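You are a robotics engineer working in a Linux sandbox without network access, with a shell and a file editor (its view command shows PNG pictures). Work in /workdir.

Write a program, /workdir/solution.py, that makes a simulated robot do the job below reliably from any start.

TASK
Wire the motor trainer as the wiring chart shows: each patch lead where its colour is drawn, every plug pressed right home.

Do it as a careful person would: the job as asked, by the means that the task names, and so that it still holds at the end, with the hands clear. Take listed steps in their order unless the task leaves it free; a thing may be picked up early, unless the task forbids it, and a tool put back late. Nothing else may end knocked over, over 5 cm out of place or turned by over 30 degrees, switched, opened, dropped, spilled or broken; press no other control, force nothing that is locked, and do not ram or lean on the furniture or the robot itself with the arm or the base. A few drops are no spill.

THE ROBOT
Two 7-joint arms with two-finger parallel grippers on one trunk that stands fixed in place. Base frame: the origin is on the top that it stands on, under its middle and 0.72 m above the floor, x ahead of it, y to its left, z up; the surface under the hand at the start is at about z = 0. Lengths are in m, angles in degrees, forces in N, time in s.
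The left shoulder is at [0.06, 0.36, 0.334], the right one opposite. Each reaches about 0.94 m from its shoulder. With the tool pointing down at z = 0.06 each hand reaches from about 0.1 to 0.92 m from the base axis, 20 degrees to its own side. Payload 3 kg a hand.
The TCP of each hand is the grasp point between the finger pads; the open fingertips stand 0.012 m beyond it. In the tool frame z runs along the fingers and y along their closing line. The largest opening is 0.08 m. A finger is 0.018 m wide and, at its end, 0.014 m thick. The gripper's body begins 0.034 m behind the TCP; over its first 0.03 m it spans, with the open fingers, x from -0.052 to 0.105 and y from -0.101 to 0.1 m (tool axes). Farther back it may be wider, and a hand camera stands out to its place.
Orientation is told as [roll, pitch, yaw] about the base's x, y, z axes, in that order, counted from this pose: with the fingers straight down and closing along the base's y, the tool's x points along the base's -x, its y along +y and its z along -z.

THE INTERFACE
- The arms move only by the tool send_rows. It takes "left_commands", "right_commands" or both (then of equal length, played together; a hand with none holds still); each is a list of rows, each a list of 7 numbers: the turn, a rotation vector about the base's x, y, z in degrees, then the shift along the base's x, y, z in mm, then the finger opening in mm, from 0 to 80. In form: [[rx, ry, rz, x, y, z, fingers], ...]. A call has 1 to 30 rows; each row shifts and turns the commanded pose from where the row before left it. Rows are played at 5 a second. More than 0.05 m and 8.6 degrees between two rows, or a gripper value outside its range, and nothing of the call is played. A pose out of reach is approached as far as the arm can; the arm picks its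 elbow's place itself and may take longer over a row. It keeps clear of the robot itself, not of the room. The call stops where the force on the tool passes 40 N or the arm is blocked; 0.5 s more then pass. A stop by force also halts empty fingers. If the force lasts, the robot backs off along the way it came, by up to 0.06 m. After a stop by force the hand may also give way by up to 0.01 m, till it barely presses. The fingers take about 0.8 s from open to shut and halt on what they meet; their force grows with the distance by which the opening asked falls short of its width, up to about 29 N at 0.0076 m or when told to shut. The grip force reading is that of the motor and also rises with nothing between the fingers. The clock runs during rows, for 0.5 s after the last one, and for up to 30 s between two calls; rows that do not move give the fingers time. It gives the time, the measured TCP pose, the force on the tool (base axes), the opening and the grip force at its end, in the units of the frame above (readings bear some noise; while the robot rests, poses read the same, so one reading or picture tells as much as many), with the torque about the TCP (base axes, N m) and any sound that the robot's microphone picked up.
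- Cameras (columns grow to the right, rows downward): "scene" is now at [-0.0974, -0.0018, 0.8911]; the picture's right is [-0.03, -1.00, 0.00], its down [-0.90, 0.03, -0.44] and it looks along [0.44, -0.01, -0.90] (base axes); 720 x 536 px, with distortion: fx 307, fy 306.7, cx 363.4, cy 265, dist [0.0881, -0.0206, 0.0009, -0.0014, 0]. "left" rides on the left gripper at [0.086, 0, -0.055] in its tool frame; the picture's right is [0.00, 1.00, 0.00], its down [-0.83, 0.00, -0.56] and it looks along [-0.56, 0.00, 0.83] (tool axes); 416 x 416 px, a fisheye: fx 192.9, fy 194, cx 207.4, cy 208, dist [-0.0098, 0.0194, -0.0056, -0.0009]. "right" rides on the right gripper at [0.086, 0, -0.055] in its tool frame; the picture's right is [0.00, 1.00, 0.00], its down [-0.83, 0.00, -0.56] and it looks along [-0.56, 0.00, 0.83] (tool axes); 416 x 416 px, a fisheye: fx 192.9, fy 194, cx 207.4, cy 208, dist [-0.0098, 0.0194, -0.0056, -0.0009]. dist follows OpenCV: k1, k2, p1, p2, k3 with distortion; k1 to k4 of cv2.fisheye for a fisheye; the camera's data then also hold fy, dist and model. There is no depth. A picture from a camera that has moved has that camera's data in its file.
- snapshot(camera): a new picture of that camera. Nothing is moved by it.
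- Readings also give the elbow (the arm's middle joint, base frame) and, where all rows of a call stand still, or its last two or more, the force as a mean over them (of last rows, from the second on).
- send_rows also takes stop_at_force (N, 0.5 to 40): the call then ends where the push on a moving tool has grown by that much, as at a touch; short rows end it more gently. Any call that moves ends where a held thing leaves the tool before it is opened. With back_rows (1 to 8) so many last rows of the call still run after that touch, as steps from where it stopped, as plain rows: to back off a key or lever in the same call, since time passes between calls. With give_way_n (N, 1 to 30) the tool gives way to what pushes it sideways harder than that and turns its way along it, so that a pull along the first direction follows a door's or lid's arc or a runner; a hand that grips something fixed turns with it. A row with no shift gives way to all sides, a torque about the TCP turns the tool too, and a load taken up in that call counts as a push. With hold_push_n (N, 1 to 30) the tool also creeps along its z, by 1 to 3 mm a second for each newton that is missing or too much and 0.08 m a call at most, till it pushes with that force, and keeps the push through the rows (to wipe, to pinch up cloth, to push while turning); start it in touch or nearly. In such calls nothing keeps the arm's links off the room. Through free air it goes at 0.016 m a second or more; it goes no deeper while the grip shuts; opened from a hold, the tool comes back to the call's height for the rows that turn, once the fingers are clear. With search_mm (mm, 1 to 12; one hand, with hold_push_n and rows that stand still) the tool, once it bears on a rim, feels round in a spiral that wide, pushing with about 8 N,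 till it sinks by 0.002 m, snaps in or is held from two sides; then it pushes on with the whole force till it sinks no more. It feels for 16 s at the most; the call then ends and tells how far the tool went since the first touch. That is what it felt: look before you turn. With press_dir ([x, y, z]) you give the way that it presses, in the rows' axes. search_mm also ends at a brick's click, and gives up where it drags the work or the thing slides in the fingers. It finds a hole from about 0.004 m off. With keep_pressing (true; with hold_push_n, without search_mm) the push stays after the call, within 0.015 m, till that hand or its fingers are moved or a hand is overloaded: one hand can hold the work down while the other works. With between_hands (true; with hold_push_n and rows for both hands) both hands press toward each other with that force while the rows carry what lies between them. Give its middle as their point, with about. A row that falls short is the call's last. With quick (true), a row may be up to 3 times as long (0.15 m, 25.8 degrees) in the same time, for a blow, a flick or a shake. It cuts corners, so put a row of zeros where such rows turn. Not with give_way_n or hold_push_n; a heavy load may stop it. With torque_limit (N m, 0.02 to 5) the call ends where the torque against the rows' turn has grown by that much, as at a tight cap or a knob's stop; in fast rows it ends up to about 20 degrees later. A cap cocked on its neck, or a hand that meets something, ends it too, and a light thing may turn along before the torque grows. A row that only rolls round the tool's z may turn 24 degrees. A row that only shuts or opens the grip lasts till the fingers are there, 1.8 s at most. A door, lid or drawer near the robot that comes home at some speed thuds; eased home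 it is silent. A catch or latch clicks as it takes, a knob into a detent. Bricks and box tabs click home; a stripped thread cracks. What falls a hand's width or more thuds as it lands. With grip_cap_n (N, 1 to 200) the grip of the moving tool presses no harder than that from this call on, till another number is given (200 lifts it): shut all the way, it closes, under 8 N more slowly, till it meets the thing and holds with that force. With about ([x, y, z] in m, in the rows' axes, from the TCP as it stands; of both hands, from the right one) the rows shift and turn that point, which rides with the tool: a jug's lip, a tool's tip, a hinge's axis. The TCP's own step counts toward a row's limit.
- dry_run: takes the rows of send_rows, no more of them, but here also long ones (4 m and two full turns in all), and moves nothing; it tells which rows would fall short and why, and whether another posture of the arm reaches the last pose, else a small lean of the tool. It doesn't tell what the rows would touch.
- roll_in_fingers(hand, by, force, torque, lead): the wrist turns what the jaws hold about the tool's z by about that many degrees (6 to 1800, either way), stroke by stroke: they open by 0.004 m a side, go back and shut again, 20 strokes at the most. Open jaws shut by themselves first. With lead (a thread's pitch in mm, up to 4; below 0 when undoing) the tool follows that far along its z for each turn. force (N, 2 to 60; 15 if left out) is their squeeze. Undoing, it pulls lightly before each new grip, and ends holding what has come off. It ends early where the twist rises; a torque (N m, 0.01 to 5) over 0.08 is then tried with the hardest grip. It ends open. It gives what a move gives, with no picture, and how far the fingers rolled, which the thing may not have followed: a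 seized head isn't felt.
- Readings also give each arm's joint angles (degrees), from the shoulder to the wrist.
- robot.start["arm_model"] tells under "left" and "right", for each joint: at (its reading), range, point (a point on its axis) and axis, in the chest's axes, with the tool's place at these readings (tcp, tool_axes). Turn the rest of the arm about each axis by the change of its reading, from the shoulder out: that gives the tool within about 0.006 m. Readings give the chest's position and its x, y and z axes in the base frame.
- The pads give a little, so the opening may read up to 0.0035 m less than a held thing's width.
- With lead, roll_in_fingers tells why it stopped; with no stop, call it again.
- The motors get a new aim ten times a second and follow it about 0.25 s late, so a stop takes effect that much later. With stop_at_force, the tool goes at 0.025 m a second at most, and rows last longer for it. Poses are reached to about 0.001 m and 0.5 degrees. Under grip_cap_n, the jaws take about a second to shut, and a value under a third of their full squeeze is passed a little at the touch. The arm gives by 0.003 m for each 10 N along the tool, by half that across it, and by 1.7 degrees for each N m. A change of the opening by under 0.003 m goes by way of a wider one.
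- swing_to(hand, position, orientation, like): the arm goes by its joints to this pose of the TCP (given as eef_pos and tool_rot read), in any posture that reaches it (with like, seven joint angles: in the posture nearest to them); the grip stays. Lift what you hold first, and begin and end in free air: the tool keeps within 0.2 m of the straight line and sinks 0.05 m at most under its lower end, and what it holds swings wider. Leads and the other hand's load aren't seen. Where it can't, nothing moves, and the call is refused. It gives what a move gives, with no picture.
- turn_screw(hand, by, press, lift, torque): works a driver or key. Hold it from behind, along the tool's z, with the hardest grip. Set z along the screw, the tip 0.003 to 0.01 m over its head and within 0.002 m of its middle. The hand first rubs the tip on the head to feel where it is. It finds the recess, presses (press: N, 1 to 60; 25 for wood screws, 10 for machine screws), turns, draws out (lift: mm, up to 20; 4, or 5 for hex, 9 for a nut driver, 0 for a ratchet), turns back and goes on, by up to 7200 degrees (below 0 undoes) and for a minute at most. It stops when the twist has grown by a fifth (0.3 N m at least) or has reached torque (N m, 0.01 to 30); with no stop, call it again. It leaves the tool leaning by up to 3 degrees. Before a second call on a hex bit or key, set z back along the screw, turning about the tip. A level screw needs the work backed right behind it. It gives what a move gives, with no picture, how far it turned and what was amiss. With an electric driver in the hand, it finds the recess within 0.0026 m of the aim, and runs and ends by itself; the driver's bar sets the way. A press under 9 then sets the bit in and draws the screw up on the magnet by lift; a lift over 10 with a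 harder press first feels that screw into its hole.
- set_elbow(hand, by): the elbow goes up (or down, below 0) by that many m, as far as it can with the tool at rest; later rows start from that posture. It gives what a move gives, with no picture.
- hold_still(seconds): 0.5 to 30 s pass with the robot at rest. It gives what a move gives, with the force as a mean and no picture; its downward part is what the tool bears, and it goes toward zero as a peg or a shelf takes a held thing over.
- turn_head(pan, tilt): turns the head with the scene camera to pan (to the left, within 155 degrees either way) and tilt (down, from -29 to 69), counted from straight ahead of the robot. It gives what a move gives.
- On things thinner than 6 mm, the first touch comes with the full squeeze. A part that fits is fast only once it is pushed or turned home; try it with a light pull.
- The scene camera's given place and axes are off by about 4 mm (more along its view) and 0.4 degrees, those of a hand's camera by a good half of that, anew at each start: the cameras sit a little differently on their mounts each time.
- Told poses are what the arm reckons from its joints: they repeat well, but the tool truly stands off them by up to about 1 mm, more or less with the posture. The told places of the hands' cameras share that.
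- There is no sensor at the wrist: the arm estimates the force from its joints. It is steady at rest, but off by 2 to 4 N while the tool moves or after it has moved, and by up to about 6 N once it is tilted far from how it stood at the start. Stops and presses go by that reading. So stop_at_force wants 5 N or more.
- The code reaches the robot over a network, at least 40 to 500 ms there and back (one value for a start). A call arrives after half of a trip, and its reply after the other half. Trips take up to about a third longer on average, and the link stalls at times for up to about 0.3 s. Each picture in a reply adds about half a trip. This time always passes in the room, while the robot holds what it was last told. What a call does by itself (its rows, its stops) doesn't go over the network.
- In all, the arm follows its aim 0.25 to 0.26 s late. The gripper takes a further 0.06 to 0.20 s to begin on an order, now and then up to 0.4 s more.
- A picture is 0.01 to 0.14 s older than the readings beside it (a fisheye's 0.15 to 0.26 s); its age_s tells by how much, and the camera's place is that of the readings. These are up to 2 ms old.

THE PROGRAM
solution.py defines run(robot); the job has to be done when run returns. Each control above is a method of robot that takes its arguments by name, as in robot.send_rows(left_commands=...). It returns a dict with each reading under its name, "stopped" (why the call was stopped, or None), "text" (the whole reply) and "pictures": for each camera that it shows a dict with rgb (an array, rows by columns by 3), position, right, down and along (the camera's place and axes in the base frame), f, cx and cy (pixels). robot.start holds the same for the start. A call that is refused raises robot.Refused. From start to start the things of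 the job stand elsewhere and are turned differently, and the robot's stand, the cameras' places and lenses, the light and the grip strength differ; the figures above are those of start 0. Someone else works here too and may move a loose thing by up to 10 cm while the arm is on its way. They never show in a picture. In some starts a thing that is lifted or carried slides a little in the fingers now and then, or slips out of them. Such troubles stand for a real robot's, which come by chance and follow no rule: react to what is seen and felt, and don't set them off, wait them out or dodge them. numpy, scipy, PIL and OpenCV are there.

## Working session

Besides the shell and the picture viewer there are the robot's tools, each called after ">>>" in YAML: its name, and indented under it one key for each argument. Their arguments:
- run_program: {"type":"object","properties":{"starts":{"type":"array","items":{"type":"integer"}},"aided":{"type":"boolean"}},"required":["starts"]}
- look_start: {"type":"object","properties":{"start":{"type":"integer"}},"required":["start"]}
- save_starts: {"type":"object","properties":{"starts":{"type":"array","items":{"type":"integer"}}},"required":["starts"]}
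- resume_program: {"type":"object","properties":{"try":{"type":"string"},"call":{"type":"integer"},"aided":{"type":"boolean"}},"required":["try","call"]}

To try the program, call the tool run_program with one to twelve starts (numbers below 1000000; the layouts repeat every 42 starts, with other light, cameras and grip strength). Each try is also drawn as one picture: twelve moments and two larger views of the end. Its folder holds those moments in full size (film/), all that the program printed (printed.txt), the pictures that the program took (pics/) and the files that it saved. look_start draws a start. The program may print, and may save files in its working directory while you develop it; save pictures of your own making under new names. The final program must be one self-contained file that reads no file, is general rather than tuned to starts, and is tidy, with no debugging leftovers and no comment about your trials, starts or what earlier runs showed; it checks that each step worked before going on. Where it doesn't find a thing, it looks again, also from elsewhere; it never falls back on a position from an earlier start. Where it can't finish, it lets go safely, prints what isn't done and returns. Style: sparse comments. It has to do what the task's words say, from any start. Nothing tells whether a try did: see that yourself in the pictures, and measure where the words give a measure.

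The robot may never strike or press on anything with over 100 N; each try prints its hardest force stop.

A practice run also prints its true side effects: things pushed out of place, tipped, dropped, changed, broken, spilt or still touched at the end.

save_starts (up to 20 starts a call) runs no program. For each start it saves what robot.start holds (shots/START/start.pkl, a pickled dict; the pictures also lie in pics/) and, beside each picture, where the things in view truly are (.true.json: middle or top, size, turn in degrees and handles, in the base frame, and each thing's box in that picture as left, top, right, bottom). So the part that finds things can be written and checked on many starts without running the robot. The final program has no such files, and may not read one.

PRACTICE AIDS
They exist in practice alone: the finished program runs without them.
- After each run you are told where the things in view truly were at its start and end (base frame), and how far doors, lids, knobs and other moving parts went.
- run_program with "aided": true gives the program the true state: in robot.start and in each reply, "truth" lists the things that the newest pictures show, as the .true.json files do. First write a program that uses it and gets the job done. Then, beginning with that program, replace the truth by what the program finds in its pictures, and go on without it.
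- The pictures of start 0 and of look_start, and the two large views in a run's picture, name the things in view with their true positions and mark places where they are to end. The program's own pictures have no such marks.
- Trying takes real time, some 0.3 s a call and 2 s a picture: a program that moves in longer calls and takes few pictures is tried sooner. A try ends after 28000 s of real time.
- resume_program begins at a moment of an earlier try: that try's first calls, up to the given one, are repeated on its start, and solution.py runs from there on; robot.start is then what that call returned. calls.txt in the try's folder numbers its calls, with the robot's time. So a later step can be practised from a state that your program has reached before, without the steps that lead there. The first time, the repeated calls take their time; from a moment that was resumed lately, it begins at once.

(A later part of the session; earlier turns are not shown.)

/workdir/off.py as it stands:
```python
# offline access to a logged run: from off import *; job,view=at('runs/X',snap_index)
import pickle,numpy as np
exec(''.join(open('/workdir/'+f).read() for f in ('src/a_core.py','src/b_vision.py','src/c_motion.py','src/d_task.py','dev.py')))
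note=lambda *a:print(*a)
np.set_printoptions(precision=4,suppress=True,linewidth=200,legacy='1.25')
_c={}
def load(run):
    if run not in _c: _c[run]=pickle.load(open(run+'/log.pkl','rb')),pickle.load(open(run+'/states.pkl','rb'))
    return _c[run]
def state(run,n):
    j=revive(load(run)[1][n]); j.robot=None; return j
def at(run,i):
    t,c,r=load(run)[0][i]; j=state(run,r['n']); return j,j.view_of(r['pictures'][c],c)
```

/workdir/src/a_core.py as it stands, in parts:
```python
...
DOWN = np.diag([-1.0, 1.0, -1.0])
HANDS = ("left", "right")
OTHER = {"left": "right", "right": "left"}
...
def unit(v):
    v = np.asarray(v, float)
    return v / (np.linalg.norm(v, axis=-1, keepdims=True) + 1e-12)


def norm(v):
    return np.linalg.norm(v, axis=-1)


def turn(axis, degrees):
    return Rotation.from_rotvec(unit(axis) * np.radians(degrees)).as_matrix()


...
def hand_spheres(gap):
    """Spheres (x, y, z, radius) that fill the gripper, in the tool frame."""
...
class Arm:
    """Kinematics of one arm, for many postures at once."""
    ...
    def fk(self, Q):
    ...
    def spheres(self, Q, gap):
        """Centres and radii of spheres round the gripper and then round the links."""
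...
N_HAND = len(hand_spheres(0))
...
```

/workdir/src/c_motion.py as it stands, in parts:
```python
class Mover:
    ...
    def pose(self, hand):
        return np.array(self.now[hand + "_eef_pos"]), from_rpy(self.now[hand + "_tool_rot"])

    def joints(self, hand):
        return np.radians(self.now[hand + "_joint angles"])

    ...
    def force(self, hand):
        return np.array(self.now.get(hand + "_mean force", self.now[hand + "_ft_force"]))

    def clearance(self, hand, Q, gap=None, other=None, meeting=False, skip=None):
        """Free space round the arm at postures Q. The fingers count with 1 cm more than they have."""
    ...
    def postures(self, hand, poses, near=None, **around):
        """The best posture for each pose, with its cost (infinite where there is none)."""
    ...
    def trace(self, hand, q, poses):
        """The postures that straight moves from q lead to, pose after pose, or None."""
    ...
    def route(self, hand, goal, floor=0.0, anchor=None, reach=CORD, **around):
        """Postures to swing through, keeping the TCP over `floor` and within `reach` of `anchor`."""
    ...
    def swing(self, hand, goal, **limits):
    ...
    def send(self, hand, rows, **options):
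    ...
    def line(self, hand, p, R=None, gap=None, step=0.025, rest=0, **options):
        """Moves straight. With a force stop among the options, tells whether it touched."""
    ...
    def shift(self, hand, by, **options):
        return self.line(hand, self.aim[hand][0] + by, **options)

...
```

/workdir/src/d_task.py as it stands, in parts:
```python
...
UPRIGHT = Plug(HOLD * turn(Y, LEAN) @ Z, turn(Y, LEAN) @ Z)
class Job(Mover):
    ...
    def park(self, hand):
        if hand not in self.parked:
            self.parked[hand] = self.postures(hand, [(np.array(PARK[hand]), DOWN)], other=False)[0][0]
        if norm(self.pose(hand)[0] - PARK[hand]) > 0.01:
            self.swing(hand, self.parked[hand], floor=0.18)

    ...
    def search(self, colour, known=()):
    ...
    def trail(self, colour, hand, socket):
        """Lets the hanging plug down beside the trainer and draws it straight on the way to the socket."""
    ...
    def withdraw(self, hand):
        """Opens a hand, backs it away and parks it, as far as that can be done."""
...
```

```bash
cd /workdir && cat > t7.py <<'EOF'
from off import *
for run in ('runs/016_start23','runs/016_start10'):
    print(sorted(load(run)[1]))
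EOF
python3 t7.py; ls runs/016_start23/pics | head -5; diff runs/016_start23/solution.py <(cat src/a_core.py src/b_vision.py src/c_motion.py src/d_task.py dev.py)
```

```text
[3, 6, 9, 12, 15, 19, 22, 25, 28, 32, 36, 39, 44, 54, 66, 69, 75, 78, 81, 85, 95, 106, 110, 114, 119, 128, 129, 137, 140, 143, 147, 157, 166, 171, 174, 178, 180, 183, 186, 190, 196, 202, 205, 208, 211, 212, 215, 218, 221, 231, 239, 240, 242, 243, 246, 249, 259, 267, 268, 270, 271, 274, 278, 288, 295, 301, 304, 307, 312, 322, 334, 339, 342, 346, 356, 365, 368, 374, 377, 381, 384, 390, 400, 411, 415, 418, 421, 426, 428, 431, 434, 437, 447, 454, 460, 463, 466, 472, 474, 477, 480, 483, 493, 504, 508, 512, 518, 528, 538, 543, 547, 550, 552, 555, 558, 562, 564, 570, 574, 576]
[3, 6, 9, 12, 15, 19, 22, 25, 28, 32, 36, 39, 45, 55, 67, 71, 75, 80, 91, 100, 105, 109, 112, 115, 125, 137, 141, 144, 149, 160, 169, 173, 176, 180, 190, 201, 206, 209, 213, 223, 233, 237, 240, 244, 254, 266, 270, 274, 277, 287, 297, 301, 305, 310, 315, 316, 319, 323, 325, 329, 332, 335, 338, 348, 356, 357, 360, 364, 366, 370, 373, 376, 379, 389, 396, 398, 399, 402, 403, 410, 413, 415]
000_left.json
000_left.png
000_right.json
000_right.png
000_scene.json
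1572c1572
<                 self.note('REFUSED', name, tag, str(e)[:300]); raise
---
>                 self.keep(); self.note('REFUSED', name, tag, str(e)[:300], k if name == 'swing_to' else ''); raise
1582c1582
<                 self.note('   ', tag, h[0], r[h + '_eef_pos'], [round(a) for a in r[h + '_tool_rot']], 'F', r[h + '_ft_force'], 'gap', r[h + '_finger_gap'], *heard, (r['stopped'] or '')[:90])
---
>                 self.note('   ', tag, h[0], r[h + '_eef_pos'], [round(a) for a in r[h + '_tool_rot']], 'F', r[h + '_ft_force'], 'gap', r[h + '_finger_gap'], *heard, (r['stopped'] or '')[:90], *[l[:200] for l in r['text'].split('\n') if 'short' in l or 'reach' in l])
```

```bash
cd /workdir && cat > t7.py <<'EOF'
from off import *
j=state('runs/016_start23',54)
j.now=dict(j.now); j.now.update({'left_eef_pos':[0.4998, 0.4395, 0.4204],'left_tool_rot':[0,0,0.1],'left_joint angles':[-4.3, -20.4, -5.1, 127.1, -1.9, 73.3, -8.5],'right_eef_pos':[0.4191, -0.0173, 0.4341],'right_tool_rot':[47.7, -9.2, 23.4],'right_joint angles':[26.7, -18.9, 2.8, 132.3, 54.4, 64.6, -22.0]})
j.opening={'left':0.022,'right':0}; j.held={'right':UPRIGHT}
def sw(hand,goal,**k):
    for q in j.route(hand,goal,**k): print(np.degrees(q).round(1), j.arms[hand].fk(q[None])[0], j.arms[hand].fk(q[None])[2][0,3])
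    raise SystemExit
j.swing=sw
print(np.degrees(j.arms['right'].limits).T); print(j.arms['right'].points)
j.trail('blue','right','M2')
EOF
python3 t7.py
```

```text
[[-164.  -99. -164.    6. -164.  -33. -209.]
 [ 164.   99.  164.  174.  164.  179.  119.]]
[[ 0.06   -0.3603  0.334 ]
 [ 0.06   -0.3603  0.334 ]
 [ 0.1822 -0.3221  0.6229]
 [ 0.2512 -0.2913  0.5897]
 [ 0.5958 -0.1398  0.4778]
 [ 0.5958 -0.1398  0.4778]
 [ 0.676  -0.1034  0.3709]]
[ 127.    14.8 -124.3   92.4   25.6  109.9    2.6] [[ 0.4967 -0.1988  0.5555]] [ 0.0928 -0.2905  0.6514]
[ 147.8   39.4 -149.2  138.2   22.8   63.1  -12.8] [[ 0.4847 -0.3189  0.44  ]] [-0.0409 -0.247   0.6233]
```

```bash
cd /workdir && cat > solution.py <<'EOF'
import numpy as np
def run(robot):
    s = robot.start
    def show(r):
        print('|'.join(l for l in r['text'].split('\n') if any(w in l for w in ('eef_pos','joint angles','short','reach','stopped'))))
    show(s)
    show(robot.dry_run(right_commands=[[0,0,0,0,0,30,0]]*13))
    show(robot.send_rows(right_commands=[[0,0,0,0,0,30,0]]*13))
    show(robot.dry_run(left_commands=[[0,0,0,30,10,0,20]]*5))
    show(robot.send_rows(left_commands=[[0,0,0,30,10,0,20]]*5))
    show(robot.dry_run(right_commands=[[0,0,0,0,0,30,0]]*4))
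EOF
```

```text
(no output)
```

>>> resume_program:
  try: "016_start10"
  call: 314

```text
start 10: the program ran to its end; ended at 496 s after 5 calls; force stops 0; side effects: yellow patch lead b is still touched; picture: runs/019_start10/film.png
truly, at the start (base frame, m): red patch lead middle [0.274, 0.161, 0.003]; red banana plug middle [0.213, 0.14, 0.006], turned -107.0 degrees; red banana plug middle [0.204, 0.112, 0.006], turned -107.0 degrees; black patch lead middle [0.322, 0.242, 0.003]; black banana plug middle [0.229, 0.248, 0.006], turned -85.0 degrees; black banana plug middle [0.232, 0.218, 0.006], turned -85.0 degrees; yellow patch lead middle [0.385, 0.367, 0.003]; yellow banana plug middle [0.293, 0.353, 0.006], turned -73.0 degrees; yellow banana plug middle [0.302, 0.325, 0.006], turned -73.0 degrees; blue patch lead middle [0.267, -0.122, 0.003]; blue banana plug middle [0.184, -0.078, 0.006], turned -100.0 degrees; blue banana plug middle [0.179, -0.108, 0.006], turned -100.0 degrees; green patch lead middle [0.485, -0.186, 0.003]; green banana plug middle [0.392, -0.204, 0.006], turned -65.0 degrees; green banana plug middle [0.405, -0.231, 0.006], turned -65.0 degrees; orange patch lead middle [0.321, -0.319, 0.002]
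truly, at the end (base frame, m): red patch lead middle [0.399, 0.031, 0.062]; red banana plug middle [0.425, 0.042, 0.045], turned 57.0 degrees; red banana plug middle [0.425, 0.098, 0.045], turned 73.0 degrees; black patch lead middle [0.427, 0.062, 0.075]; black banana plug middle [0.381, 0.042, 0.045], turned -156.0 degrees; black banana plug middle [0.387, 0.098, 0.045], turned 27.0 degrees; yellow patch lead middle [0.37, 0.335, 0.217]; yellow banana plug middle [0.375, 0.349, 0.058], turned 122.0 degrees; yellow banana plug middle [0.302, 0.325, 0.335], turned -75.0 degrees; blue patch lead middle [0.423, -0.083, 0.055]; blue banana plug middle [0.491, 0.016, 0.009], turned 75.0 degrees; blue banana plug middle [0.337, -0.064, 0.046], turned -171.0 degrees; green patch lead middle [0.366, -0.022, 0.062]; green banana plug middle [0.355, -0.002, 0.045], turned 156.0 degrees; green banana plug middle [0.381, -0.064, 0.045], turned -14.0 degrees; orange patch lead middle [0.321, -0.319, 0.002]
left_eef_pos: [0.5001, 0.44, 0.4201]|left_joint angles: [-4.6, -20.3, -4.9, 127.0, -1.9, 73.3, -8.6]|right_eef_pos: [0.2806, 0.3189, 0.0529]|right_joint angles: [63.2, 51.0, 10.9, 84.3, -12.0, 46.0, 63.1]
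right hand would fall short: row 10, 11, 12, 13 (row 10: the arm would meet the other arm; short by 0.011 m and 0.0 degrees; no clear posture reaches the last pose from here; it does with the tool turned by [29.0, 8.0, 0.0] degrees about the base axes)
left_eef_pos: [0.5001, 0.44, 0.4201]|left_joint angles: [-4.6, -20.3, -4.9, 127.0, -1.9, 73.3, -8.6]|right_eef_pos: [0.2814, 0.3199, 0.342]|right_joint angles: [62.0, 32.1, 14.1, 72.3, -7.8, 76.7, 60.4]|right hand out of reach, approached as far as the arm can: row 10 (row 10: the arm would meet the other arm; short by 0.011 m and 0.0 degrees)
every row is in reach
left_eef_pos: [0.6507, 0.49, 0.4199]|left_joint angles: [104.3, -22.1, -105.3, 94.6, -21.4, 80.3, 1.7]|right_eef_pos: [0.2817, 0.3197, 0.3422]|right_joint angles: [62.0, 32.0, 14.1, 72.4, -7.8, 76.6, 60.4]
every row is in reach
```

```bash
cd /workdir
cat > e8.py <<'EOF'
def run(robot):
    import pickle, re
    global note
    note = lambda *a: None
    job = Job(robot)
    rng = np.random.default_rng(int(abs(robot.start['right_eef_pos'][0]) * 1e5))
    job.room.chart = np.array([0.52, 0.02, 0]); job.room.trainer = np.array([0.365, 0.02, 0])
    for h in HANDS:
        job.shift(h, Z * max(0.36 - job.pose(h)[0][2], 0)); job.park(h)
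    data = []
    def raw(hand, q):
        p, R = (a[0] for a in job.arms[hand].fk(q[None])[:2])
        job.now = robot.swing_to(hand=hand, position=p.tolist(), orientation=Rotation.from_matrix(R @ DOWN).as_euler('xyz', degrees=True).tolist(), like=np.degrees(q).tolist())
        job.aim[hand] = (p, R)
    def rand_pose(lo, hi, tilt):
        R = turn(np.r_[rng.normal(size=2), 0], rng.uniform(0, tilt)) @ turn(Z, rng.uniform(-110, 110)) @ DOWN
        return rng.uniform(lo, hi), R
    for trial in range(30):
        still, mover = HANDS[::1 if trial % 2 else -1]
        s = 1 if still == 'left' else -1
        try:
            for h in (mover, still): job.park(h)
            kind = trial % 3
            lo, hi = [((0.2, 0.75, 0.4), (0.35, 0.9, 0.5)), ((0.35, 0.0, 0.25), (0.45, 0.2, 0.5)), ((0.35, 0.3, 0.3), (0.55, 0.5, 0.5))][kind]
            poses = [rand_pose(lo, hi, 45 if kind else 5) for _ in range(12)]
            poses = [(p * [1, s, 1], R) for p, R in poses]
            Q, c = job.postures(still, poses)
            c[np.abs(Q[:, 2]) > 1.2] = np.inf
            if not np.isfinite(c.min()): continue
            job.swing(still, Q[c.argmin()], floor=0.2)
            for rep in range(4):
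                lo, hi = [((0.2, 0.1, 0.08), (0.35, 0.3, 0.4)), ((0.3, -0.25, 0.2), (0.5, 0.05, 0.5)), ((0.25, 0.0, 0.15), (0.45, 0.25, 0.5))][kind]
                poses = [rand_pose(lo, hi, 45 if kind == 1 else 30) for _ in range(20)]
                poses = [(p * [1, s, 1], R) for p, R in poses]
                Q, c = job.postures(mover, poses)
                c[np.abs(Q[:, 2]) > 1.2] = np.inf
                c[job.clearance(mover, Q) < 0.04] = np.inf
                ok = np.flatnonzero(np.isfinite(c))
                if not len(ok): continue
                job.swing(mover, Q[rng.choice(ok)], floor=0.15)
                P, r = job.arms[mover].spheres(job.joints(mover)[None], 0.02); P2, r2 = job.arms[still].spheres(job.joints(still)[None], 0.02)
                for _ in range(10):
                    a = P[0, rng.choice([0, 10, N_HAND - 30, N_HAND - 1, N_HAND, N_HAND + 1, N_HAND + 2, N_HAND + 2, N_HAND + 5])]
                    b = P2[0, N_HAND + rng.integers(0, 13)]
                    way = unit(b - a)
                    t = robot.dry_run(**{mover + '_commands': [[0, 0, 0, *(way * 15), 20]] * 30})['text']
                    m = re.search(r'\(row (\d+): the arm would meet the (other arm|robot)', t)
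                    if not m: continue
                    n = int(m.group(1)); p, R = job.aim[mover]
                    path = job.trace(mover, job.joints(mover), [(p + way * 0.015 * k, R) for k in range(1, n + 1)])
                    if path is None or job.clearance(mover, path).min() < -0.012: continue
                    job.send(mover, [[0, 0, 0, *(way * 15), 20]] * n + [[0] * 6 + [20]] * 2)
                    data.append(dict(mover=mover, why=m.group(2), n=n, dry=t, text=job.now['text'], q={h: job.joints(h) for h in HANDS}, want=p + way * 0.015 * n, got=job.pose(mover)[0], F=job.force(mover)))
                    job.aim[mover] = job.pose(mover)
                    try: job.line(mover, p, R)
                    except Trouble: pass
                    break
        except Trouble as e:
            for h in HANDS: job.withdraw(h)
    pickle.dump((data, robot.start['arm_model'], robot.start['chest position'], robot.start['chest axes']), open('data.pkl', 'wb'))
    print(len(data))
EOF
cat src/a_core.py src/b_vision.py src/c_motion.py src/d_task.py e8.py > solution.py
```

```text
(no output)
```

>>> run_program:
  starts: [0,10]

```text
start 0: the program ran to its end; ended at 1090 s after 890 calls; force stops 0; side effects: none; picture: runs/020_start0/film.png
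truly, at the start (base frame, m): red patch lead middle [0.308, 0.2, 0.004]; red banana plug middle [0.213, 0.205, 0.006], turned -77.0 degrees; red banana plug middle [0.22, 0.176, 0.006], turned -77.0 degrees; black patch lead middle [0.439, 0.251, 0.003]; black banana plug middle [0.346, 0.259, 0.006], turned -85.0 degrees; black banana plug middle [0.348, 0.229, 0.006], turned -85.0 degrees; yellow patch lead middle [0.28, 0.226, 0.003]; yellow banana plug middle [0.212, 0.289, 0.006], turned -124.0 degrees; yellow banana plug middle [0.195, 0.264, 0.006], turned -124.0 degrees; blue patch lead middle [0.291, -0.125, 0.003]; blue banana plug middle [0.205, -0.088, 0.006], turned -87.0 degrees; blue banana plug middle [0.207, -0.118, 0.006], turned -87.0 degrees; green patch lead middle [0.464, -0.223, 0.003]; green banana plug middle [0.376, -0.189, 0.006], turned -102.0 degrees; green banana plug middle [0.37, -0.218, 0.006], turned -102.0 degrees; orange patch lead middle [0.39, -0.275, 0.002]
truly, at the end (base frame, m): red patch lead middle [0.308, 0.2, 0.004]; red banana plug middle [0.213, 0.205, 0.006], turned -77.0 degrees; red banana plug middle [0.22, 0.176, 0.006], turned -77.0 degrees; black patch lead middle [0.439, 0.251, 0.003]; black banana plug middle [0.346, 0.259, 0.006], turned -85.0 degrees; black banana plug middle [0.348, 0.229, 0.006], turned -85.0 degrees; yellow patch lead middle [0.28, 0.226, 0.003]; yellow banana plug middle [0.212, 0.289, 0.006], turned -124.0 degrees; yellow banana plug middle [0.195, 0.264, 0.006], turned -124.0 degrees; blue patch lead middle [0.291, -0.125, 0.003]; blue banana plug middle [0.205, -0.088, 0.006], turned -87.0 degrees; blue banana plug middle [0.207, -0.118, 0.006], turned -87.0 degrees; green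 patch lead middle [0.464, -0.223, 0.003]; green banana plug middle [0.376, -0.189, 0.006], turned -102.0 degrees; green banana plug middle [0.37, -0.218, 0.006], turned -102.0 degrees; orange patch lead middle [0.39, -0.275, 0.002]
91

start 10: the program ran to its end; ended at 1124 s after 815 calls; force stops 0; side effects: none; picture: runs/020_start10/film.png
truly, at the start (base frame, m): red patch lead middle [0.274, 0.161, 0.003]; red banana plug middle [0.213, 0.14, 0.006], turned -107.0 degrees; red banana plug middle [0.204, 0.112, 0.006], turned -107.0 degrees; black patch lead middle [0.322, 0.242, 0.003]; black banana plug middle [0.229, 0.248, 0.006], turned -85.0 degrees; black banana plug middle [0.232, 0.218, 0.006], turned -85.0 degrees; yellow patch lead middle [0.385, 0.367, 0.003]; yellow banana plug middle [0.293, 0.353, 0.006], turned -73.0 degrees; yellow banana plug middle [0.302, 0.325, 0.006], turned -73.0 degrees; blue patch lead middle [0.267, -0.122, 0.003]; blue banana plug middle [0.184, -0.078, 0.006], turned -100.0 degrees; blue banana plug middle [0.179, -0.108, 0.006], turned -100.0 degrees; green patch lead middle [0.485, -0.186, 0.003]; green banana plug middle [0.392, -0.204, 0.006], turned -65.0 degrees; green banana plug middle [0.405, -0.231, 0.006], turned -65.0 degrees; orange patch lead middle [0.321, -0.319, 0.002]
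truly, at the end (base frame, m): red patch lead middle [0.274, 0.161, 0.003]; red banana plug middle [0.213, 0.14, 0.006], turned -107.0 degrees; red banana plug middle [0.204, 0.112, 0.006], turned -107.0 degrees; black patch lead middle [0.322, 0.242, 0.003]; black banana plug middle [0.229, 0.248, 0.006], turned -85.0 degrees; black banana plug middle [0.232, 0.218, 0.006], turned -85.0 degrees; yellow patch lead middle [0.385, 0.367, 0.003]; yellow banana plug middle [0.293, 0.353, 0.006], turned -73.0 degrees; yellow banana plug middle [0.302, 0.325, 0.006], turned -73.0 degrees; blue patch lead middle [0.267, -0.122, 0.003]; blue banana plug middle [0.184, -0.078, 0.006], turned -100.0 degrees; blue banana plug middle [0.179, -0.108, 0.006], turned -100.0 degrees; green patch lead middle [0.485, -0.186, 0.003]; green banana plug middle [0.392, -0.204, 0.006], turned -65.0 degrees; green banana plug middle [0.405, -0.231, 0.006], turned -65.0 degrees; orange patch lead middle [0.321, -0.319, 0.002]
95
```

```bash
cd /workdir && cat > t8.py <<'EOF'
from off import *
import re
def seg(a,b,c,d):
    t=np.linspace(0,1,41)[:,None]; A=a+t*(b-a); B=c+t*(d-c); D=norm(A[:,None]-B); i,j=np.unravel_index(D.argmin(),D.shape); return D[i,j],t[i,0],t[j,0]
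S=[]
for run in ('runs/020_start0','runs/020_start10'):
    data,am,cp,ca=pickle.load(open(run+'/data.pkl','rb'))
    st={'arm_model':am,'chest position':cp,'chest axes':ca}; arms={h:Arm(st,h) for h in HANDS}
    for d in data:
        d['arms']=arms; d['short']=norm(d['want']-d['got']); S.append(d)
def chain(arm,q):
    tcp,tool,pts,ax=arm.fk(q[None]); pts=pts[0]; z=tool[0][:,2]
    return [pts[1],pts[2],pts[3],pts[5],tcp[0]-0.22*z,tcp[0]-0.11*z,tcp[0]]
if __name__=='__main__':
  names=['upper','elb','fore','wr','fl','hand']
  print(am['left']['point'],am['left']['tcp'])
  rows=[]
  for d in S:
    if d['short']<0.003: continue
    m=d['mover']; a=chain(d['arms'][m],d['q'][m]); b=chain(d['arms'][OTHER[m]],d['q'][OTHER[m]])
    D={(names[i],names[j]):seg(a[i],a[i+1],b[j],b[j+1]) for i in range(6) for j in range(6) if not(i>=4 and j>=4)}
    k=sorted(D,key=lambda k:D[k][0])
    P,r=d['arms'][m].spheres(d['q'][m][None],0.02);P2,r2=d['arms'][OTHER[m]].spheres(d['q'][OTHER[m]][None],0.02)
    G=norm(P[0][:,None]-P2[0])-r[:,None]-r2; G[:N_HAND,:N_HAND]=9
    rows.append((d['why'],k[0],'%.3f %.2f %.2f'%D[k[0]],k[1],'%.3f'%D[k[1]][0],'short %.3f F %.0f mine %.3f'%(d['short'],norm(d['F']),G.min())))
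  for r in sorted(rows): print(*r)
EOF
python3 t8.py
```

```text
[[0.06, 0.36, 0.0], [0.06, 0.36, 0.0], [0.0022, 0.3649, 0.3107], [0.081, 0.3454, 0.3256], [0.4136, 0.2707, 0.1306], [0.4136, 0.2707, 0.1306], [0.4997, 0.2522, 0.0237]] [0.4998, 0.2522, -0.0763]
other arm ('fl', 'fore') 0.096 0.78 0.35 ('hand', 'fore') 0.099 short 0.007 F 2 mine 0.013
other arm ('fl', 'fore') 0.122 0.98 0.40 ('hand', 'fore') 0.122 short 0.012 F 2 mine 0.024
other arm ('fl', 'fore') 0.125 0.35 0.53 ('hand', 'upper') 0.128 short 0.008 F 2 mine 0.007
other arm ('fl', 'fore') 0.130 0.20 0.55 ('wr', 'fore') 0.131 short 0.005 F 4 mine 0.037
other arm ('fl', 'fore') 0.146 0.03 0.60 ('wr', 'fore') 0.146 short 0.014 F 1 mine 0.048
other arm ('fl', 'fore') 0.149 0.25 0.62 ('wr', 'fore') 0.151 short 0.014 F 3 mine 0.020
other arm ('fl', 'fore') 0.151 0.18 0.68 ('wr', 'fore') 0.152 short 0.013 F 3 mine 0.028
other arm ('fl', 'fore') 0.162 0.08 0.85 ('wr', 'fore') 0.162 short 0.006 F 1 mine 0.059
other arm ('fl', 'fore') 0.171 0.15 0.95 ('wr', 'fore') 0.172 short 0.017 F 1 mine 0.068
other arm ('fl', 'fore') 0.174 0.30 1.00 ('fl', 'wr') 0.174 short 0.006 F 2 mine 0.049
other arm ('fl', 'fore') 0.177 0.50 0.90 ('fl', 'wr') 0.181 short 0.011 F 2 mine 0.051
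other arm ('fl', 'fore') 0.217 0.65 0.83 ('hand', 'fore') 0.220 short 0.013 F 4 mine 0.019
other arm ('fl', 'upper') 0.171 0.08 0.00 ('wr', 'upper') 0.171 short 0.015 F 1 mine 0.039
other arm ('fl', 'upper') 0.173 0.90 0.00 ('hand', 'upper') 0.174 short 0.008 F 2 mine 0.013
other arm ('fl', 'upper') 0.175 0.33 0.00 ('wr', 'upper') 0.178 short 0.008 F 3 mine 0.018
other arm ('fl', 'upper') 0.184 0.50 0.00 ('wr', 'upper') 0.192 short 0.011 F 2 mine 0.041
other arm ('fl', 'upper') 0.185 0.93 0.00 ('hand', 'upper') 0.186 short 0.007 F 1 mine 0.016
other arm ('fl', 'upper') 0.189 0.95 0.00 ('hand', 'upper') 0.189 short 0.015 F 2 mine 0.015
other arm ('fl', 'upper') 0.193 0.33 0.00 ('wr', 'upper') 0.196 short 0.012 F 3 mine 0.020
other arm ('fl', 'upper') 0.193 0.62 0.00 ('hand', 'upper') 0.197 short 0.010 F 0 mine 0.012
other arm ('fl', 'upper') 0.198 0.73 0.00 ('hand', 'upper') 0.200 short 0.015 F 2 mine 0.020
other arm ('fl', 'upper') 0.198 0.78 0.00 ('hand', 'upper') 0.200 short 0.007 F 1 mine 0.040
other arm ('fl', 'upper') 0.199 0.98 0.00 ('hand', 'upper') 0.199 short 0.009 F 1 mine 0.012
other arm ('fl', 'upper') 0.203 0.73 0.00 ('hand', 'upper') 0.205 short 0.009 F 1 mine 0.009
other arm ('fl', 'upper') 0.204 0.58 0.00 ('hand', 'upper') 0.209 short 0.006 F 2 mine 0.016
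other arm ('fl', 'upper') 0.207 0.80 0.05 ('hand', 'upper') 0.207 short 0.014 F 3 mine 0.023
other arm ('fl', 'upper') 0.208 0.83 0.00 ('hand', 'upper') 0.209 short 0.009 F 3 mine 0.022
other arm ('fl', 'upper') 0.209 0.98 0.00 ('hand', 'upper') 0.209 short 0.007 F 2 mine 0.010
other arm ('fl', 'upper') 0.214 0.80 0.00 ('hand', 'upper') 0.216 short 0.015 F 2 mine 0.060
other arm ('fl', 'upper') 0.216 0.58 0.00 ('hand', 'upper') 0.221 short 0.008 F 1 mine 0.082
other arm ('fl', 'upper') 0.220 0.80 0.00 ('hand', 'upper') 0.221 short 0.016 F 1 mine 0.019
other arm ('fl', 'upper') 0.221 0.88 0.00 ('hand', 'upper') 0.221 short 0.008 F 3 mine 0.016
other arm ('fl', 'upper') 0.226 0.55 0.00 ('hand', 'upper') 0.231 short 0.015 F 2 mine 0.072
other arm ('fl', 'wr') 0.113 0.58 1.00 ('hand', 'wr') 0.122 short 0.005 F 6 mine 0.010
other arm ('fl', 'wr') 0.150 0.20 1.00 ('wr', 'wr') 0.151 short 0.015 F 3 mine 0.018
other arm ('fl', 'wr') 0.175 0.58 0.45 ('fl', 'fore') 0.180 short 0.014 F 3 mine 0.012
other arm ('fl', 'wr') 0.175 0.73 0.33 ('fl', 'fore') 0.177 short 0.009 F 4 mine 0.006
other arm ('fl', 'wr') 0.176 0.83 0.10 ('fl', 'fore') 0.176 short 0.009 F 2 mine 0.074
other arm ('fl', 'wr') 0.178 0.75 0.08 ('fl', 'fore') 0.178 short 0.013 F 2 mine 0.064
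other arm ('fl', 'wr') 0.196 0.48 1.00 ('wr', 'wr') 0.203 short 0.013 F 2 mine 0.023
other arm ('fl', 'wr') 0.200 0.98 0.35 ('hand', 'wr') 0.200 short 0.009 F 1 mine 0.052
other arm ('fore', 'hand') 0.135 0.85 0.70 ('wr', 'hand') 0.146 short 0.016 F 1 mine 0.040
other arm ('hand', 'fore') 0.129 0.33 0.38 ('fl', 'fore') 0.134 short 0.007 F 1 mine 0.008
other arm ('hand', 'fore') 0.178 0.53 0.90 ('hand', 'wr') 0.183 short 0.014 F 3 mine 0.009
other arm ('hand', 'fore') 0.188 0.12 0.98 ('fl', 'fore') 0.188 short 0.010 F 3 mine 0.018
other arm ('hand', 'fore') 0.193 0.03 0.93 ('fl', 'fore') 0.193 short 0.004 F 2 mine 0.069
other arm ('hand', 'fore') 0.195 0.20 0.98 ('hand', 'wr') 0.196 short 0.006 F 1 mine 0.065
other arm ('hand', 'fore') 0.204 0.23 0.90 ('fl', 'fore') 0.206 short 0.005 F 2 mine 0.069
other arm ('hand', 'fore') 0.207 0.78 1.00 ('hand', 'wr') 0.207 short 0.005 F 2 mine 0.007
other arm ('hand', 'fore') 0.225 0.30 0.85 ('fl', 'fore') 0.228 short 0.008 F 3 mine 0.075
other arm ('hand', 'fore') 0.229 0.20 0.88 ('fl', 'fore') 0.230 short 0.006 F 3 mine 0.011
other arm ('hand', 'upper') 0.108 1.00 0.35 ('fl', 'fore') 0.162 short 0.006 F 1 mine 0.008
other arm ('hand', 'upper') 0.138 1.00 0.40 ('fl', 'upper') 0.204 short 0.009 F 3 mine 0.022
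other arm ('hand', 'upper') 0.144 1.00 0.12 ('fl', 'fore') 0.167 short 0.008 F 1 mine 0.031
other arm ('hand', 'upper') 0.146 1.00 0.00 ('fl', 'upper') 0.184 short 0.009 F 1 mine 0.010
other arm ('hand', 'upper') 0.154 1.00 0.00 ('fl', 'upper') 0.219 short 0.004 F 1 mine 0.019
other arm ('hand', 'upper') 0.154 1.00 0.12 ('fl', 'upper') 0.172 short 0.013 F 2 mine 0.027
other arm ('hand', 'upper') 0.158 1.00 0.03 ('fl', 'upper') 0.197 short 0.014 F 1 mine 0.023
other arm ('hand', 'upper') 0.160 1.00 0.00 ('fl', 'upper') 0.217 short 0.017 F 2 mine 0.010
other arm ('hand', 'upper') 0.164 1.00 0.00 ('fl', 'fore') 0.202 short 0.011 F 2 mine 0.013
other arm ('hand', 'upper') 0.165 1.00 0.12 ('fl', 'upper') 0.210 short 0.006 F 2 mine 0.035
other arm ('hand', 'upper') 0.170 1.00 0.05 ('fl', 'upper') 0.233 short 0.017 F 2 mine 0.031
other arm ('hand', 'upper') 0.172 1.00 0.00 ('fl', 'upper') 0.220 short 0.015 F 3 mine 0.027
other arm ('hand', 'upper') 0.173 1.00 0.00 ('wr', 'fore') 0.199 short 0.004 F 1 mine 0.011
other arm ('hand', 'upper') 0.175 1.00 0.00 ('fl', 'upper') 0.218 short 0.018 F 1 mine 0.011
other arm ('hand', 'upper') 0.182 0.33 0.00 ('fl', 'upper') 0.185 short 0.011 F 3 mine 0.014
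other arm ('hand', 'upper') 0.182 0.35 0.00 ('fl', 'upper') 0.185 short 0.016 F 2 mine 0.009
other arm ('hand', 'upper') 0.183 1.00 0.03 ('fl', 'upper') 0.214 short 0.006 F 2 mine 0.030
other arm ('hand', 'upper') 0.185 0.40 0.00 ('fl', 'upper') 0.190 short 0.013 F 1 mine 0.012
other arm ('hand', 'upper') 0.187 0.23 0.00 ('fl', 'upper') 0.189 short 0.008 F 1 mine 0.007
other arm ('hand', 'upper') 0.187 1.00 0.03 ('fl', 'upper') 0.198 short 0.018 F 1 mine 0.033
other arm ('hand', 'upper') 0.188 0.12 0.00 ('fl', 'upper') 0.189 short 0.017 F 1 mine 0.008
other arm ('hand', 'upper') 0.189 0.03 0.00 ('fl', 'upper') 0.189 short 0.014 F 2 mine 0.018
other arm ('hand', 'upper') 0.189 1.00 0.00 ('fl', 'upper') 0.236 short 0.018 F 1 mine 0.033
other arm ('hand', 'upper') 0.192 0.95 0.00 ('wr', 'fore') 0.202 short 0.018 F 1 mine 0.018
other arm ('hand', 'upper') 0.192 1.00 0.00 ('fl', 'upper') 0.219 short 0.006 F 5 mine 0.015
other arm ('hand', 'upper') 0.193 0.85 0.00 ('fl', 'upper') 0.214 short 0.004 F 2 mine 0.004
other arm ('hand', 'upper') 0.194 0.70 0.00 ('fl', 'upper') 0.208 short 0.013 F 3 mine 0.013
other arm ('hand', 'upper') 0.200 1.00 0.05 ('fl', 'upper') 0.230 short 0.005 F 2 mine 0.039
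other arm ('hand', 'upper') 0.201 0.95 0.00 ('fl', 'upper') 0.227 short 0.015 F 2 mine 0.020
other arm ('hand', 'upper') 0.202 0.90 0.00 ('fl', 'upper') 0.209 short 0.019 F 3 mine 0.023
other arm ('hand', 'upper') 0.202 1.00 0.10 ('fl', 'upper') 0.224 short 0.004 F 2 mine 0.039
other arm ('hand', 'upper') 0.203 0.58 0.00 ('fl', 'upper') 0.211 short 0.015 F 4 mine 0.017
other arm ('hand', 'upper') 0.203 0.73 0.00 ('fl', 'upper') 0.218 short 0.017 F 2 mine 0.007
other arm ('hand', 'upper') 0.205 0.15 0.00 ('fl', 'upper') 0.206 short 0.009 F 1 mine 0.008
other arm ('hand', 'upper') 0.205 1.00 0.00 ('fl', 'upper') 0.238 short 0.004 F 1 mine 0.022
other arm ('hand', 'upper') 0.205 1.00 0.00 ('wr', 'fore') 0.207 short 0.011 F 1 mine 0.026
other arm ('hand', 'upper') 0.207 0.88 0.00 ('fl', 'upper') 0.227 short 0.012 F 1 mine 0.014
other arm ('hand', 'upper') 0.208 1.00 0.00 ('wr', 'fore') 0.232 short 0.018 F 3 mine 0.019
other arm ('hand', 'upper') 0.209 0.20 0.00 ('fl', 'upper') 0.210 short 0.008 F 2 mine 0.016
other arm ('hand', 'upper') 0.209 0.38 0.00 ('fl', 'upper') 0.211 short 0.008 F 1 mine 0.019
other arm ('hand', 'upper') 0.211 0.58 0.00 ('fl', 'upper') 0.221 short 0.005 F 3 mine 0.012
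other arm ('hand', 'upper') 0.213 0.15 0.00 ('fl', 'upper') 0.214 short 0.008 F 1 mine 0.010
other arm ('hand', 'upper') 0.215 0.23 0.00 ('fl', 'upper') 0.216 short 0.014 F 1 mine 0.038
other arm ('hand', 'upper') 0.215 0.65 0.00 ('fl', 'upper') 0.218 short 0.014 F 3 mine 0.028
other arm ('hand', 'upper') 0.216 0.48 0.00 ('fl', 'upper') 0.222 short 0.018 F 2 mine 0.025
other arm ('hand', 'upper') 0.217 0.90 0.00 ('wr', 'fore') 0.223 short 0.007 F 3 mine 0.024
other arm ('hand', 'upper') 0.219 0.58 0.00 ('fl', 'upper') 0.225 short 0.010 F 4 mine 0.026
other arm ('hand', 'upper') 0.219 0.83 0.00 ('fl', 'upper') 0.234 short 0.011 F 3 mine 0.020
other arm ('hand', 'upper') 0.219 0.90 0.00 ('fl', 'upper') 0.232 short 0.004 F 3 mine 0.019
other arm ('hand', 'upper') 0.222 1.00 0.03 ('fl', 'upper') 0.232 short 0.017 F 1 mine 0.027
other arm ('hand', 'upper') 0.223 0.38 0.00 ('fl', 'upper') 0.227 short 0.012 F 1 mine 0.019
other arm ('hand', 'upper') 0.224 0.35 0.00 ('fl', 'upper') 0.227 short 0.014 F 2 mine 0.018
other arm ('hand', 'upper') 0.225 0.68 0.00 ('fl', 'upper') 0.237 short 0.010 F 1 mine 0.020
other arm ('hand', 'upper') 0.227 0.43 0.00 ('fl', 'upper') 0.232 short 0.008 F 3 mine 0.017
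other arm ('hand', 'upper') 0.228 0.95 0.00 ('fl', 'upper') 0.243 short 0.005 F 1 mine 0.028
other arm ('hand', 'upper') 0.229 0.48 0.00 ('fl', 'upper') 0.235 short 0.014 F 4 mine 0.020
other arm ('hand', 'upper') 0.229 0.60 0.00 ('fl', 'upper') 0.239 short 0.016 F 1 mine 0.019
other arm ('hand', 'upper') 0.230 0.15 0.00 ('fl', 'upper') 0.230 short 0.009 F 3 mine 0.026
other arm ('hand', 'upper') 0.230 1.00 0.00 ('fl', 'upper') 0.260 short 0.006 F 1 mine 0.026
other arm ('hand', 'upper') 0.231 0.33 0.00 ('fl', 'upper') 0.232 short 0.011 F 2 mine 0.026
other arm ('hand', 'upper') 0.231 0.60 0.00 ('fl', 'upper') 0.237 short 0.013 F 2 mine 0.028
other arm ('hand', 'upper') 0.231 0.93 0.00 ('fl', 'upper') 0.247 short 0.004 F 2 mine 0.029
other arm ('hand', 'upper') 0.232 0.25 0.00 ('fl', 'upper') 0.234 short 0.013 F 2 mine 0.015
other arm ('hand', 'upper') 0.234 0.73 0.00 ('fl', 'upper') 0.240 short 0.016 F 3 mine 0.022
other arm ('hand', 'upper') 0.239 0.55 0.00 ('wr', 'fore') 0.242 short 0.008 F 3 mine 0.032
other arm ('hand', 'upper') 0.239 0.62 0.00 ('fl', 'upper') 0.249 short 0.015 F 2 mine 0.016
other arm ('hand', 'upper') 0.243 0.98 0.00 ('fl', 'upper') 0.249 short 0.017 F 3 mine 0.034
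other arm ('hand', 'upper') 0.249 0.53 0.00 ('fl', 'upper') 0.255 short 0.009 F 1 mine 0.024
other arm ('hand', 'wr') 0.107 0.25 1.00 ('fl', 'wr') 0.110 short 0.003 F 1 mine 0.004
other arm ('hand', 'wr') 0.149 0.20 1.00 ('fl', 'wr') 0.151 short 0.017 F 3 mine 0.030
other arm ('hand', 'wr') 0.164 0.18 0.78 ('fl', 'wr') 0.166 short 0.011 F 1 mine 0.062
other arm ('hand', 'wr') 0.176 0.88 0.35 ('hand', 'fore') 0.179 short 0.005 F 3 mine 0.059
other arm ('hand', 'wr') 0.213 0.18 0.23 ('fl', 'wr') 0.214 short 0.016 F 1 mine 0.073
other arm ('hand', 'wr') 0.216 0.18 0.43 ('fl', 'wr') 0.217 short 0.006 F 3 mine 0.015
other arm ('hand', 'wr') 0.217 0.25 0.28 ('hand', 'fore') 0.218 short 0.007 F 2 mine 0.074
other arm ('hand', 'wr') 0.231 0.48 0.28 ('hand', 'fore') 0.232 short 0.007 F 1 mine 0.014
other arm ('wr', 'fl') 0.141 1.00 0.88 ('wr', 'hand') 0.142 short 0.015 F 3 mine 0.040
other arm ('wr', 'fl') 0.148 1.00 0.68 ('wr', 'hand') 0.153 short 0.009 F 0 mine 0.006
other arm ('wr', 'fl') 0.154 1.00 0.88 ('wr', 'hand') 0.155 short 0.006 F 0 mine 0.023
other arm ('wr', 'fl') 0.155 1.00 0.98 ('wr', 'hand') 0.155 short 0.005 F 2 mine 0.031
other arm ('wr', 'fl') 0.165 1.00 0.62 ('wr', 'hand') 0.170 short 0.014 F 1 mine 0.030
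other arm ('wr', 'fl') 0.168 1.00 0.68 ('wr', 'hand') 0.171 short 0.015 F 0 mine 0.028
other arm ('wr', 'fl') 0.168 1.00 0.95 ('wr', 'hand') 0.168 short 0.005 F 2 mine 0.009
other arm ('wr', 'fl') 0.171 1.00 0.55 ('wr', 'wr') 0.178 short 0.006 F 1 mine 0.038
other arm ('wr', 'fl') 0.185 1.00 0.55 ('wr', 'wr') 0.187 short 0.014 F 3 mine 0.053
other arm ('wr', 'fore') 0.092 1.00 0.33 ('fl', 'fore') 0.092 short 0.008 F 2 mine 0.009
other arm ('wr', 'fore') 0.106 1.00 0.40 ('fl', 'fore') 0.106 short 0.007 F 3 mine 0.009
other arm ('wr', 'fore') 0.108 1.00 0.73 ('fl', 'fore') 0.108 short 0.014 F 2 mine 0.040
other arm ('wr', 'fore') 0.114 1.00 0.33 ('fl', 'fore') 0.114 short 0.015 F 3 mine 0.017
other arm ('wr', 'fore') 0.128 1.00 0.68 ('fl', 'fore') 0.128 short 0.005 F 2 mine 0.007
other arm ('wr', 'fore') 0.131 1.00 0.62 ('fl', 'fore') 0.131 short 0.011 F 2 mine 0.007
other arm ('wr', 'fore') 0.137 1.00 0.45 ('fl', 'fore') 0.137 short 0.011 F 2 mine 0.018
other arm ('wr', 'fore') 0.140 1.00 0.62 ('fl', 'fore') 0.140 short 0.005 F 3 mine 0.037
other arm ('wr', 'fore') 0.141 1.00 0.68 ('fl', 'fore') 0.141 short 0.005 F 2 mine 0.057
other arm ('wr', 'fore') 0.142 1.00 0.70 ('fl', 'fore') 0.142 short 0.019 F 2 mine 0.076
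other arm ('wr', 'fore') 0.144 1.00 0.25 ('fl', 'fore') 0.144 short 0.006 F 3 mine 0.028
other arm ('wr', 'fore') 0.147 1.00 0.70 ('fl', 'fore') 0.147 short 0.015 F 2 mine 0.081
other arm ('wr', 'fore') 0.151 1.00 0.68 ('fl', 'fore') 0.151 short 0.012 F 3 mine 0.071
other arm ('wr', 'fore') 0.154 1.00 0.65 ('fl', 'fore') 0.154 short 0.006 F 3 mine 0.014
other arm ('wr', 'fore') 0.154 1.00 0.80 ('fl', 'fore') 0.154 short 0.015 F 2 mine 0.065
other arm ('wr', 'fore') 0.158 1.00 0.53 ('fl', 'fore') 0.158 short 0.014 F 1 mine 0.022
other arm ('wr', 'fore') 0.158 1.00 0.75 ('fl', 'fore') 0.158 short 0.012 F 1 mine 0.073
other arm ('wr', 'fore') 0.167 1.00 0.45 ('fl', 'fore') 0.167 short 0.017 F 3 mine 0.013
other arm ('wr', 'fore') 0.168 1.00 1.00 ('wr', 'wr') 0.168 short 0.012 F 5 mine 0.061
other arm ('wr', 'fore') 0.171 1.00 0.85 ('fl', 'fore') 0.171 short 0.013 F 4 mine 0.009
other arm ('wr', 'fore') 0.172 1.00 0.48 ('fl', 'fore') 0.172 short 0.012 F 2 mine 0.021
other arm ('wr', 'fore') 0.176 1.00 0.48 ('fl', 'fore') 0.176 short 0.005 F 3 mine 0.015
other arm ('wr', 'fore') 0.177 1.00 0.98 ('fl', 'fore') 0.177 short 0.015 F 2 mine 0.050
other arm ('wr', 'fore') 0.178 1.00 0.70 ('fl', 'fore') 0.178 short 0.005 F 1 mine 0.009
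other arm ('wr', 'fore') 0.188 1.00 0.12 ('fl', 'fore') 0.188 short 0.011 F 3 mine 0.023
other arm ('wr', 'fore') 0.188 1.00 0.62 ('fl', 'fore') 0.188 short 0.010 F 2 mine 0.020
other arm ('wr', 'fore') 0.189 1.00 0.45 ('fl', 'fore') 0.189 short 0.012 F 2 mine 0.023
other arm ('wr', 'hand') 0.122 1.00 0.53 ('wr', 'fl') 0.135 short 0.015 F 3 mine 0.003
other arm ('wr', 'hand') 0.124 1.00 0.08 ('wr', 'fl') 0.124 short 0.016 F 1 mine 0.011
other arm ('wr', 'hand') 0.137 1.00 0.70 ('wr', 'fl') 0.157 short 0.012 F 1 mine 0.027
other arm ('wr', 'hand') 0.171 0.45 0.05 ('wr', 'fl') 0.172 short 0.004 F 3 mine 0.039
other arm ('wr', 'upper') 0.162 1.00 0.78 ('fl', 'upper') 0.162 short 0.014 F 4 mine 0.026
other arm ('wr', 'upper') 0.187 1.00 0.40 ('fl', 'upper') 0.187 short 0.007 F 3 mine 0.005
other arm ('wr', 'upper') 0.188 1.00 0.00 ('fl', 'upper') 0.188 short 0.012 F 2 mine 0.067
other arm ('wr', 'upper') 0.189 1.00 0.00 ('fl', 'upper') 0.189 short 0.006 F 2 mine 0.015
other arm ('wr', 'upper') 0.191 1.00 0.08 ('fl', 'upper') 0.191 short 0.011 F 3 mine 0.018
other arm ('wr', 'upper') 0.212 1.00 0.25 ('fl', 'upper') 0.212 short 0.007 F 2 mine 0.025
other arm ('wr', 'upper') 0.215 1.00 0.00 ('fl', 'upper') 0.215 short 0.007 F 1 mine 0.030
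other arm ('wr', 'upper') 0.216 1.00 0.60 ('fl', 'upper') 0.216 short 0.016 F 3 mine 0.033
other arm ('wr', 'upper') 0.235 1.00 0.43 ('fl', 'upper') 0.235 short 0.004 F 3 mine 0.034
other arm ('wr', 'upper') 0.254 0.35 0.00 ('fore', 'upper') 0.256 short 0.016 F 3 mine 0.018
other arm ('wr', 'wr') 0.171 1.00 0.12 ('fl', 'wr') 0.171 short 0.004 F 3 mine 0.035
other arm ('wr', 'wr') 0.174 1.00 0.38 ('fl', 'wr') 0.174 short 0.014 F 3 mine 0.052
other arm ('wr', 'wr') 0.182 1.00 0.20 ('fl', 'wr') 0.182 short 0.013 F 1 mine 0.071
robot ('wr', 'upper') 0.174 1.00 0.00 ('fl', 'upper') 0.174 short 0.015 F 2 mine 0.018
```

```bash
cd /workdir && cat > t9.py <<'EOF'
from t8 import *
def spheres(arm,q,sg=1,extra=False):
    Q=q[None]; tcp, tool, points, axes = arm.fk(Q)
    hand = hand_spheres(0.02)
    shoulder, elbow, wrist = points[:, 1], points[:, 3], points[:, 5]
    fore = axes[:, 4] * np.sign(((wrist - elbow) * axes[:, 4]).sum(1))[:, None]
    side, z = sg*axes[:, 5], tool[:, :, 2]
    links = [(tcp - 0.18 * z, 0.05), (tcp - 0.23 * z, 0.052), (wrist, 0.055),
             (wrist + 0.07 * side, 0.055), (wrist - 0.08 * fore + 0.08 * side, 0.04),
             (wrist - 0.16 * fore + 0.05 * side, 0.05), (wrist - 0.24 * fore, 0.06),
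             (wrist - 0.31 * fore, 0.06), (elbow + 0.05 * axes[:, 3], 0.06),
             (elbow - 0.05 * axes[:, 3], 0.06), (0.4 * shoulder + 0.6 * points[:, 2], 0.065),
             (shoulder + 0.06 * axes[:, 1], 0.065), (shoulder - 0.06 * axes[:, 1], 0.065)]
    centres = np.concatenate([tcp[:, None] + hand[:, :3] @ np.swapaxes(tool, 1, 2), np.stack([c for c, _ in links], 1)], 1)
    return centres[0], np.r_[hand[:, 3], [r for _, r in links]]
B=[d for d in S if d['short']>0.003]
for sg in (1,-1):
    g=[]
    for d in B:
        P,r=spheres(d['arms']['left'],d['q']['left'],sg);P2,r2=spheres(d['arms']['right'],d['q']['right'],sg)
        G=norm(P[:,None]-P2)-r[:,None]-r2; G[:N_HAND,:N_HAND]=9; g.append(G.min())
    print(sg,np.percentile(g,[0,5,25,50,75,95,100]))
a=B[0]['arms']['left']; print(a.points,a.axes,a.tcp,a.tool,np.degrees(a.q0))
EOF
python3 t9.py
```

```text
1 [0.0034 0.007  0.0138 0.0218 0.0346 0.0713 0.0818]
-1 [-0.0117 -0.0014  0.0088  0.0163  0.0256  0.0643  0.0874]
[[0.0598 0.3599 0.3341]
 [0.0598 0.3599 0.3341]
 [0.0382 0.3602 0.6494]
 [0.1204 0.356  0.655 ]
 [0.4634 0.3387 0.4645]
 [0.4634 0.3387 0.4645]
 [0.5514 0.3344 0.3576]] [[ 0.      0.     -1.    ]
 [ 0.0155  0.9999  0.    ]
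 [ 0.0683 -0.0011 -0.9977]
 [ 0.0516  0.9987  0.0025]
 [-0.7522  0.0372  0.6579]
 [ 0.0496  0.9988  0.0003]
 [-0.0006 -0.0002  1.    ]] [0.5515 0.3344 0.2576] [[-1.      0.0004  0.0006]
 [ 0.0004  1.      0.0002]
 [-0.0006  0.0002 -1.    ]] [  0.89  -3.92   2.07 135.06   0.17  48.83   2.82]
```

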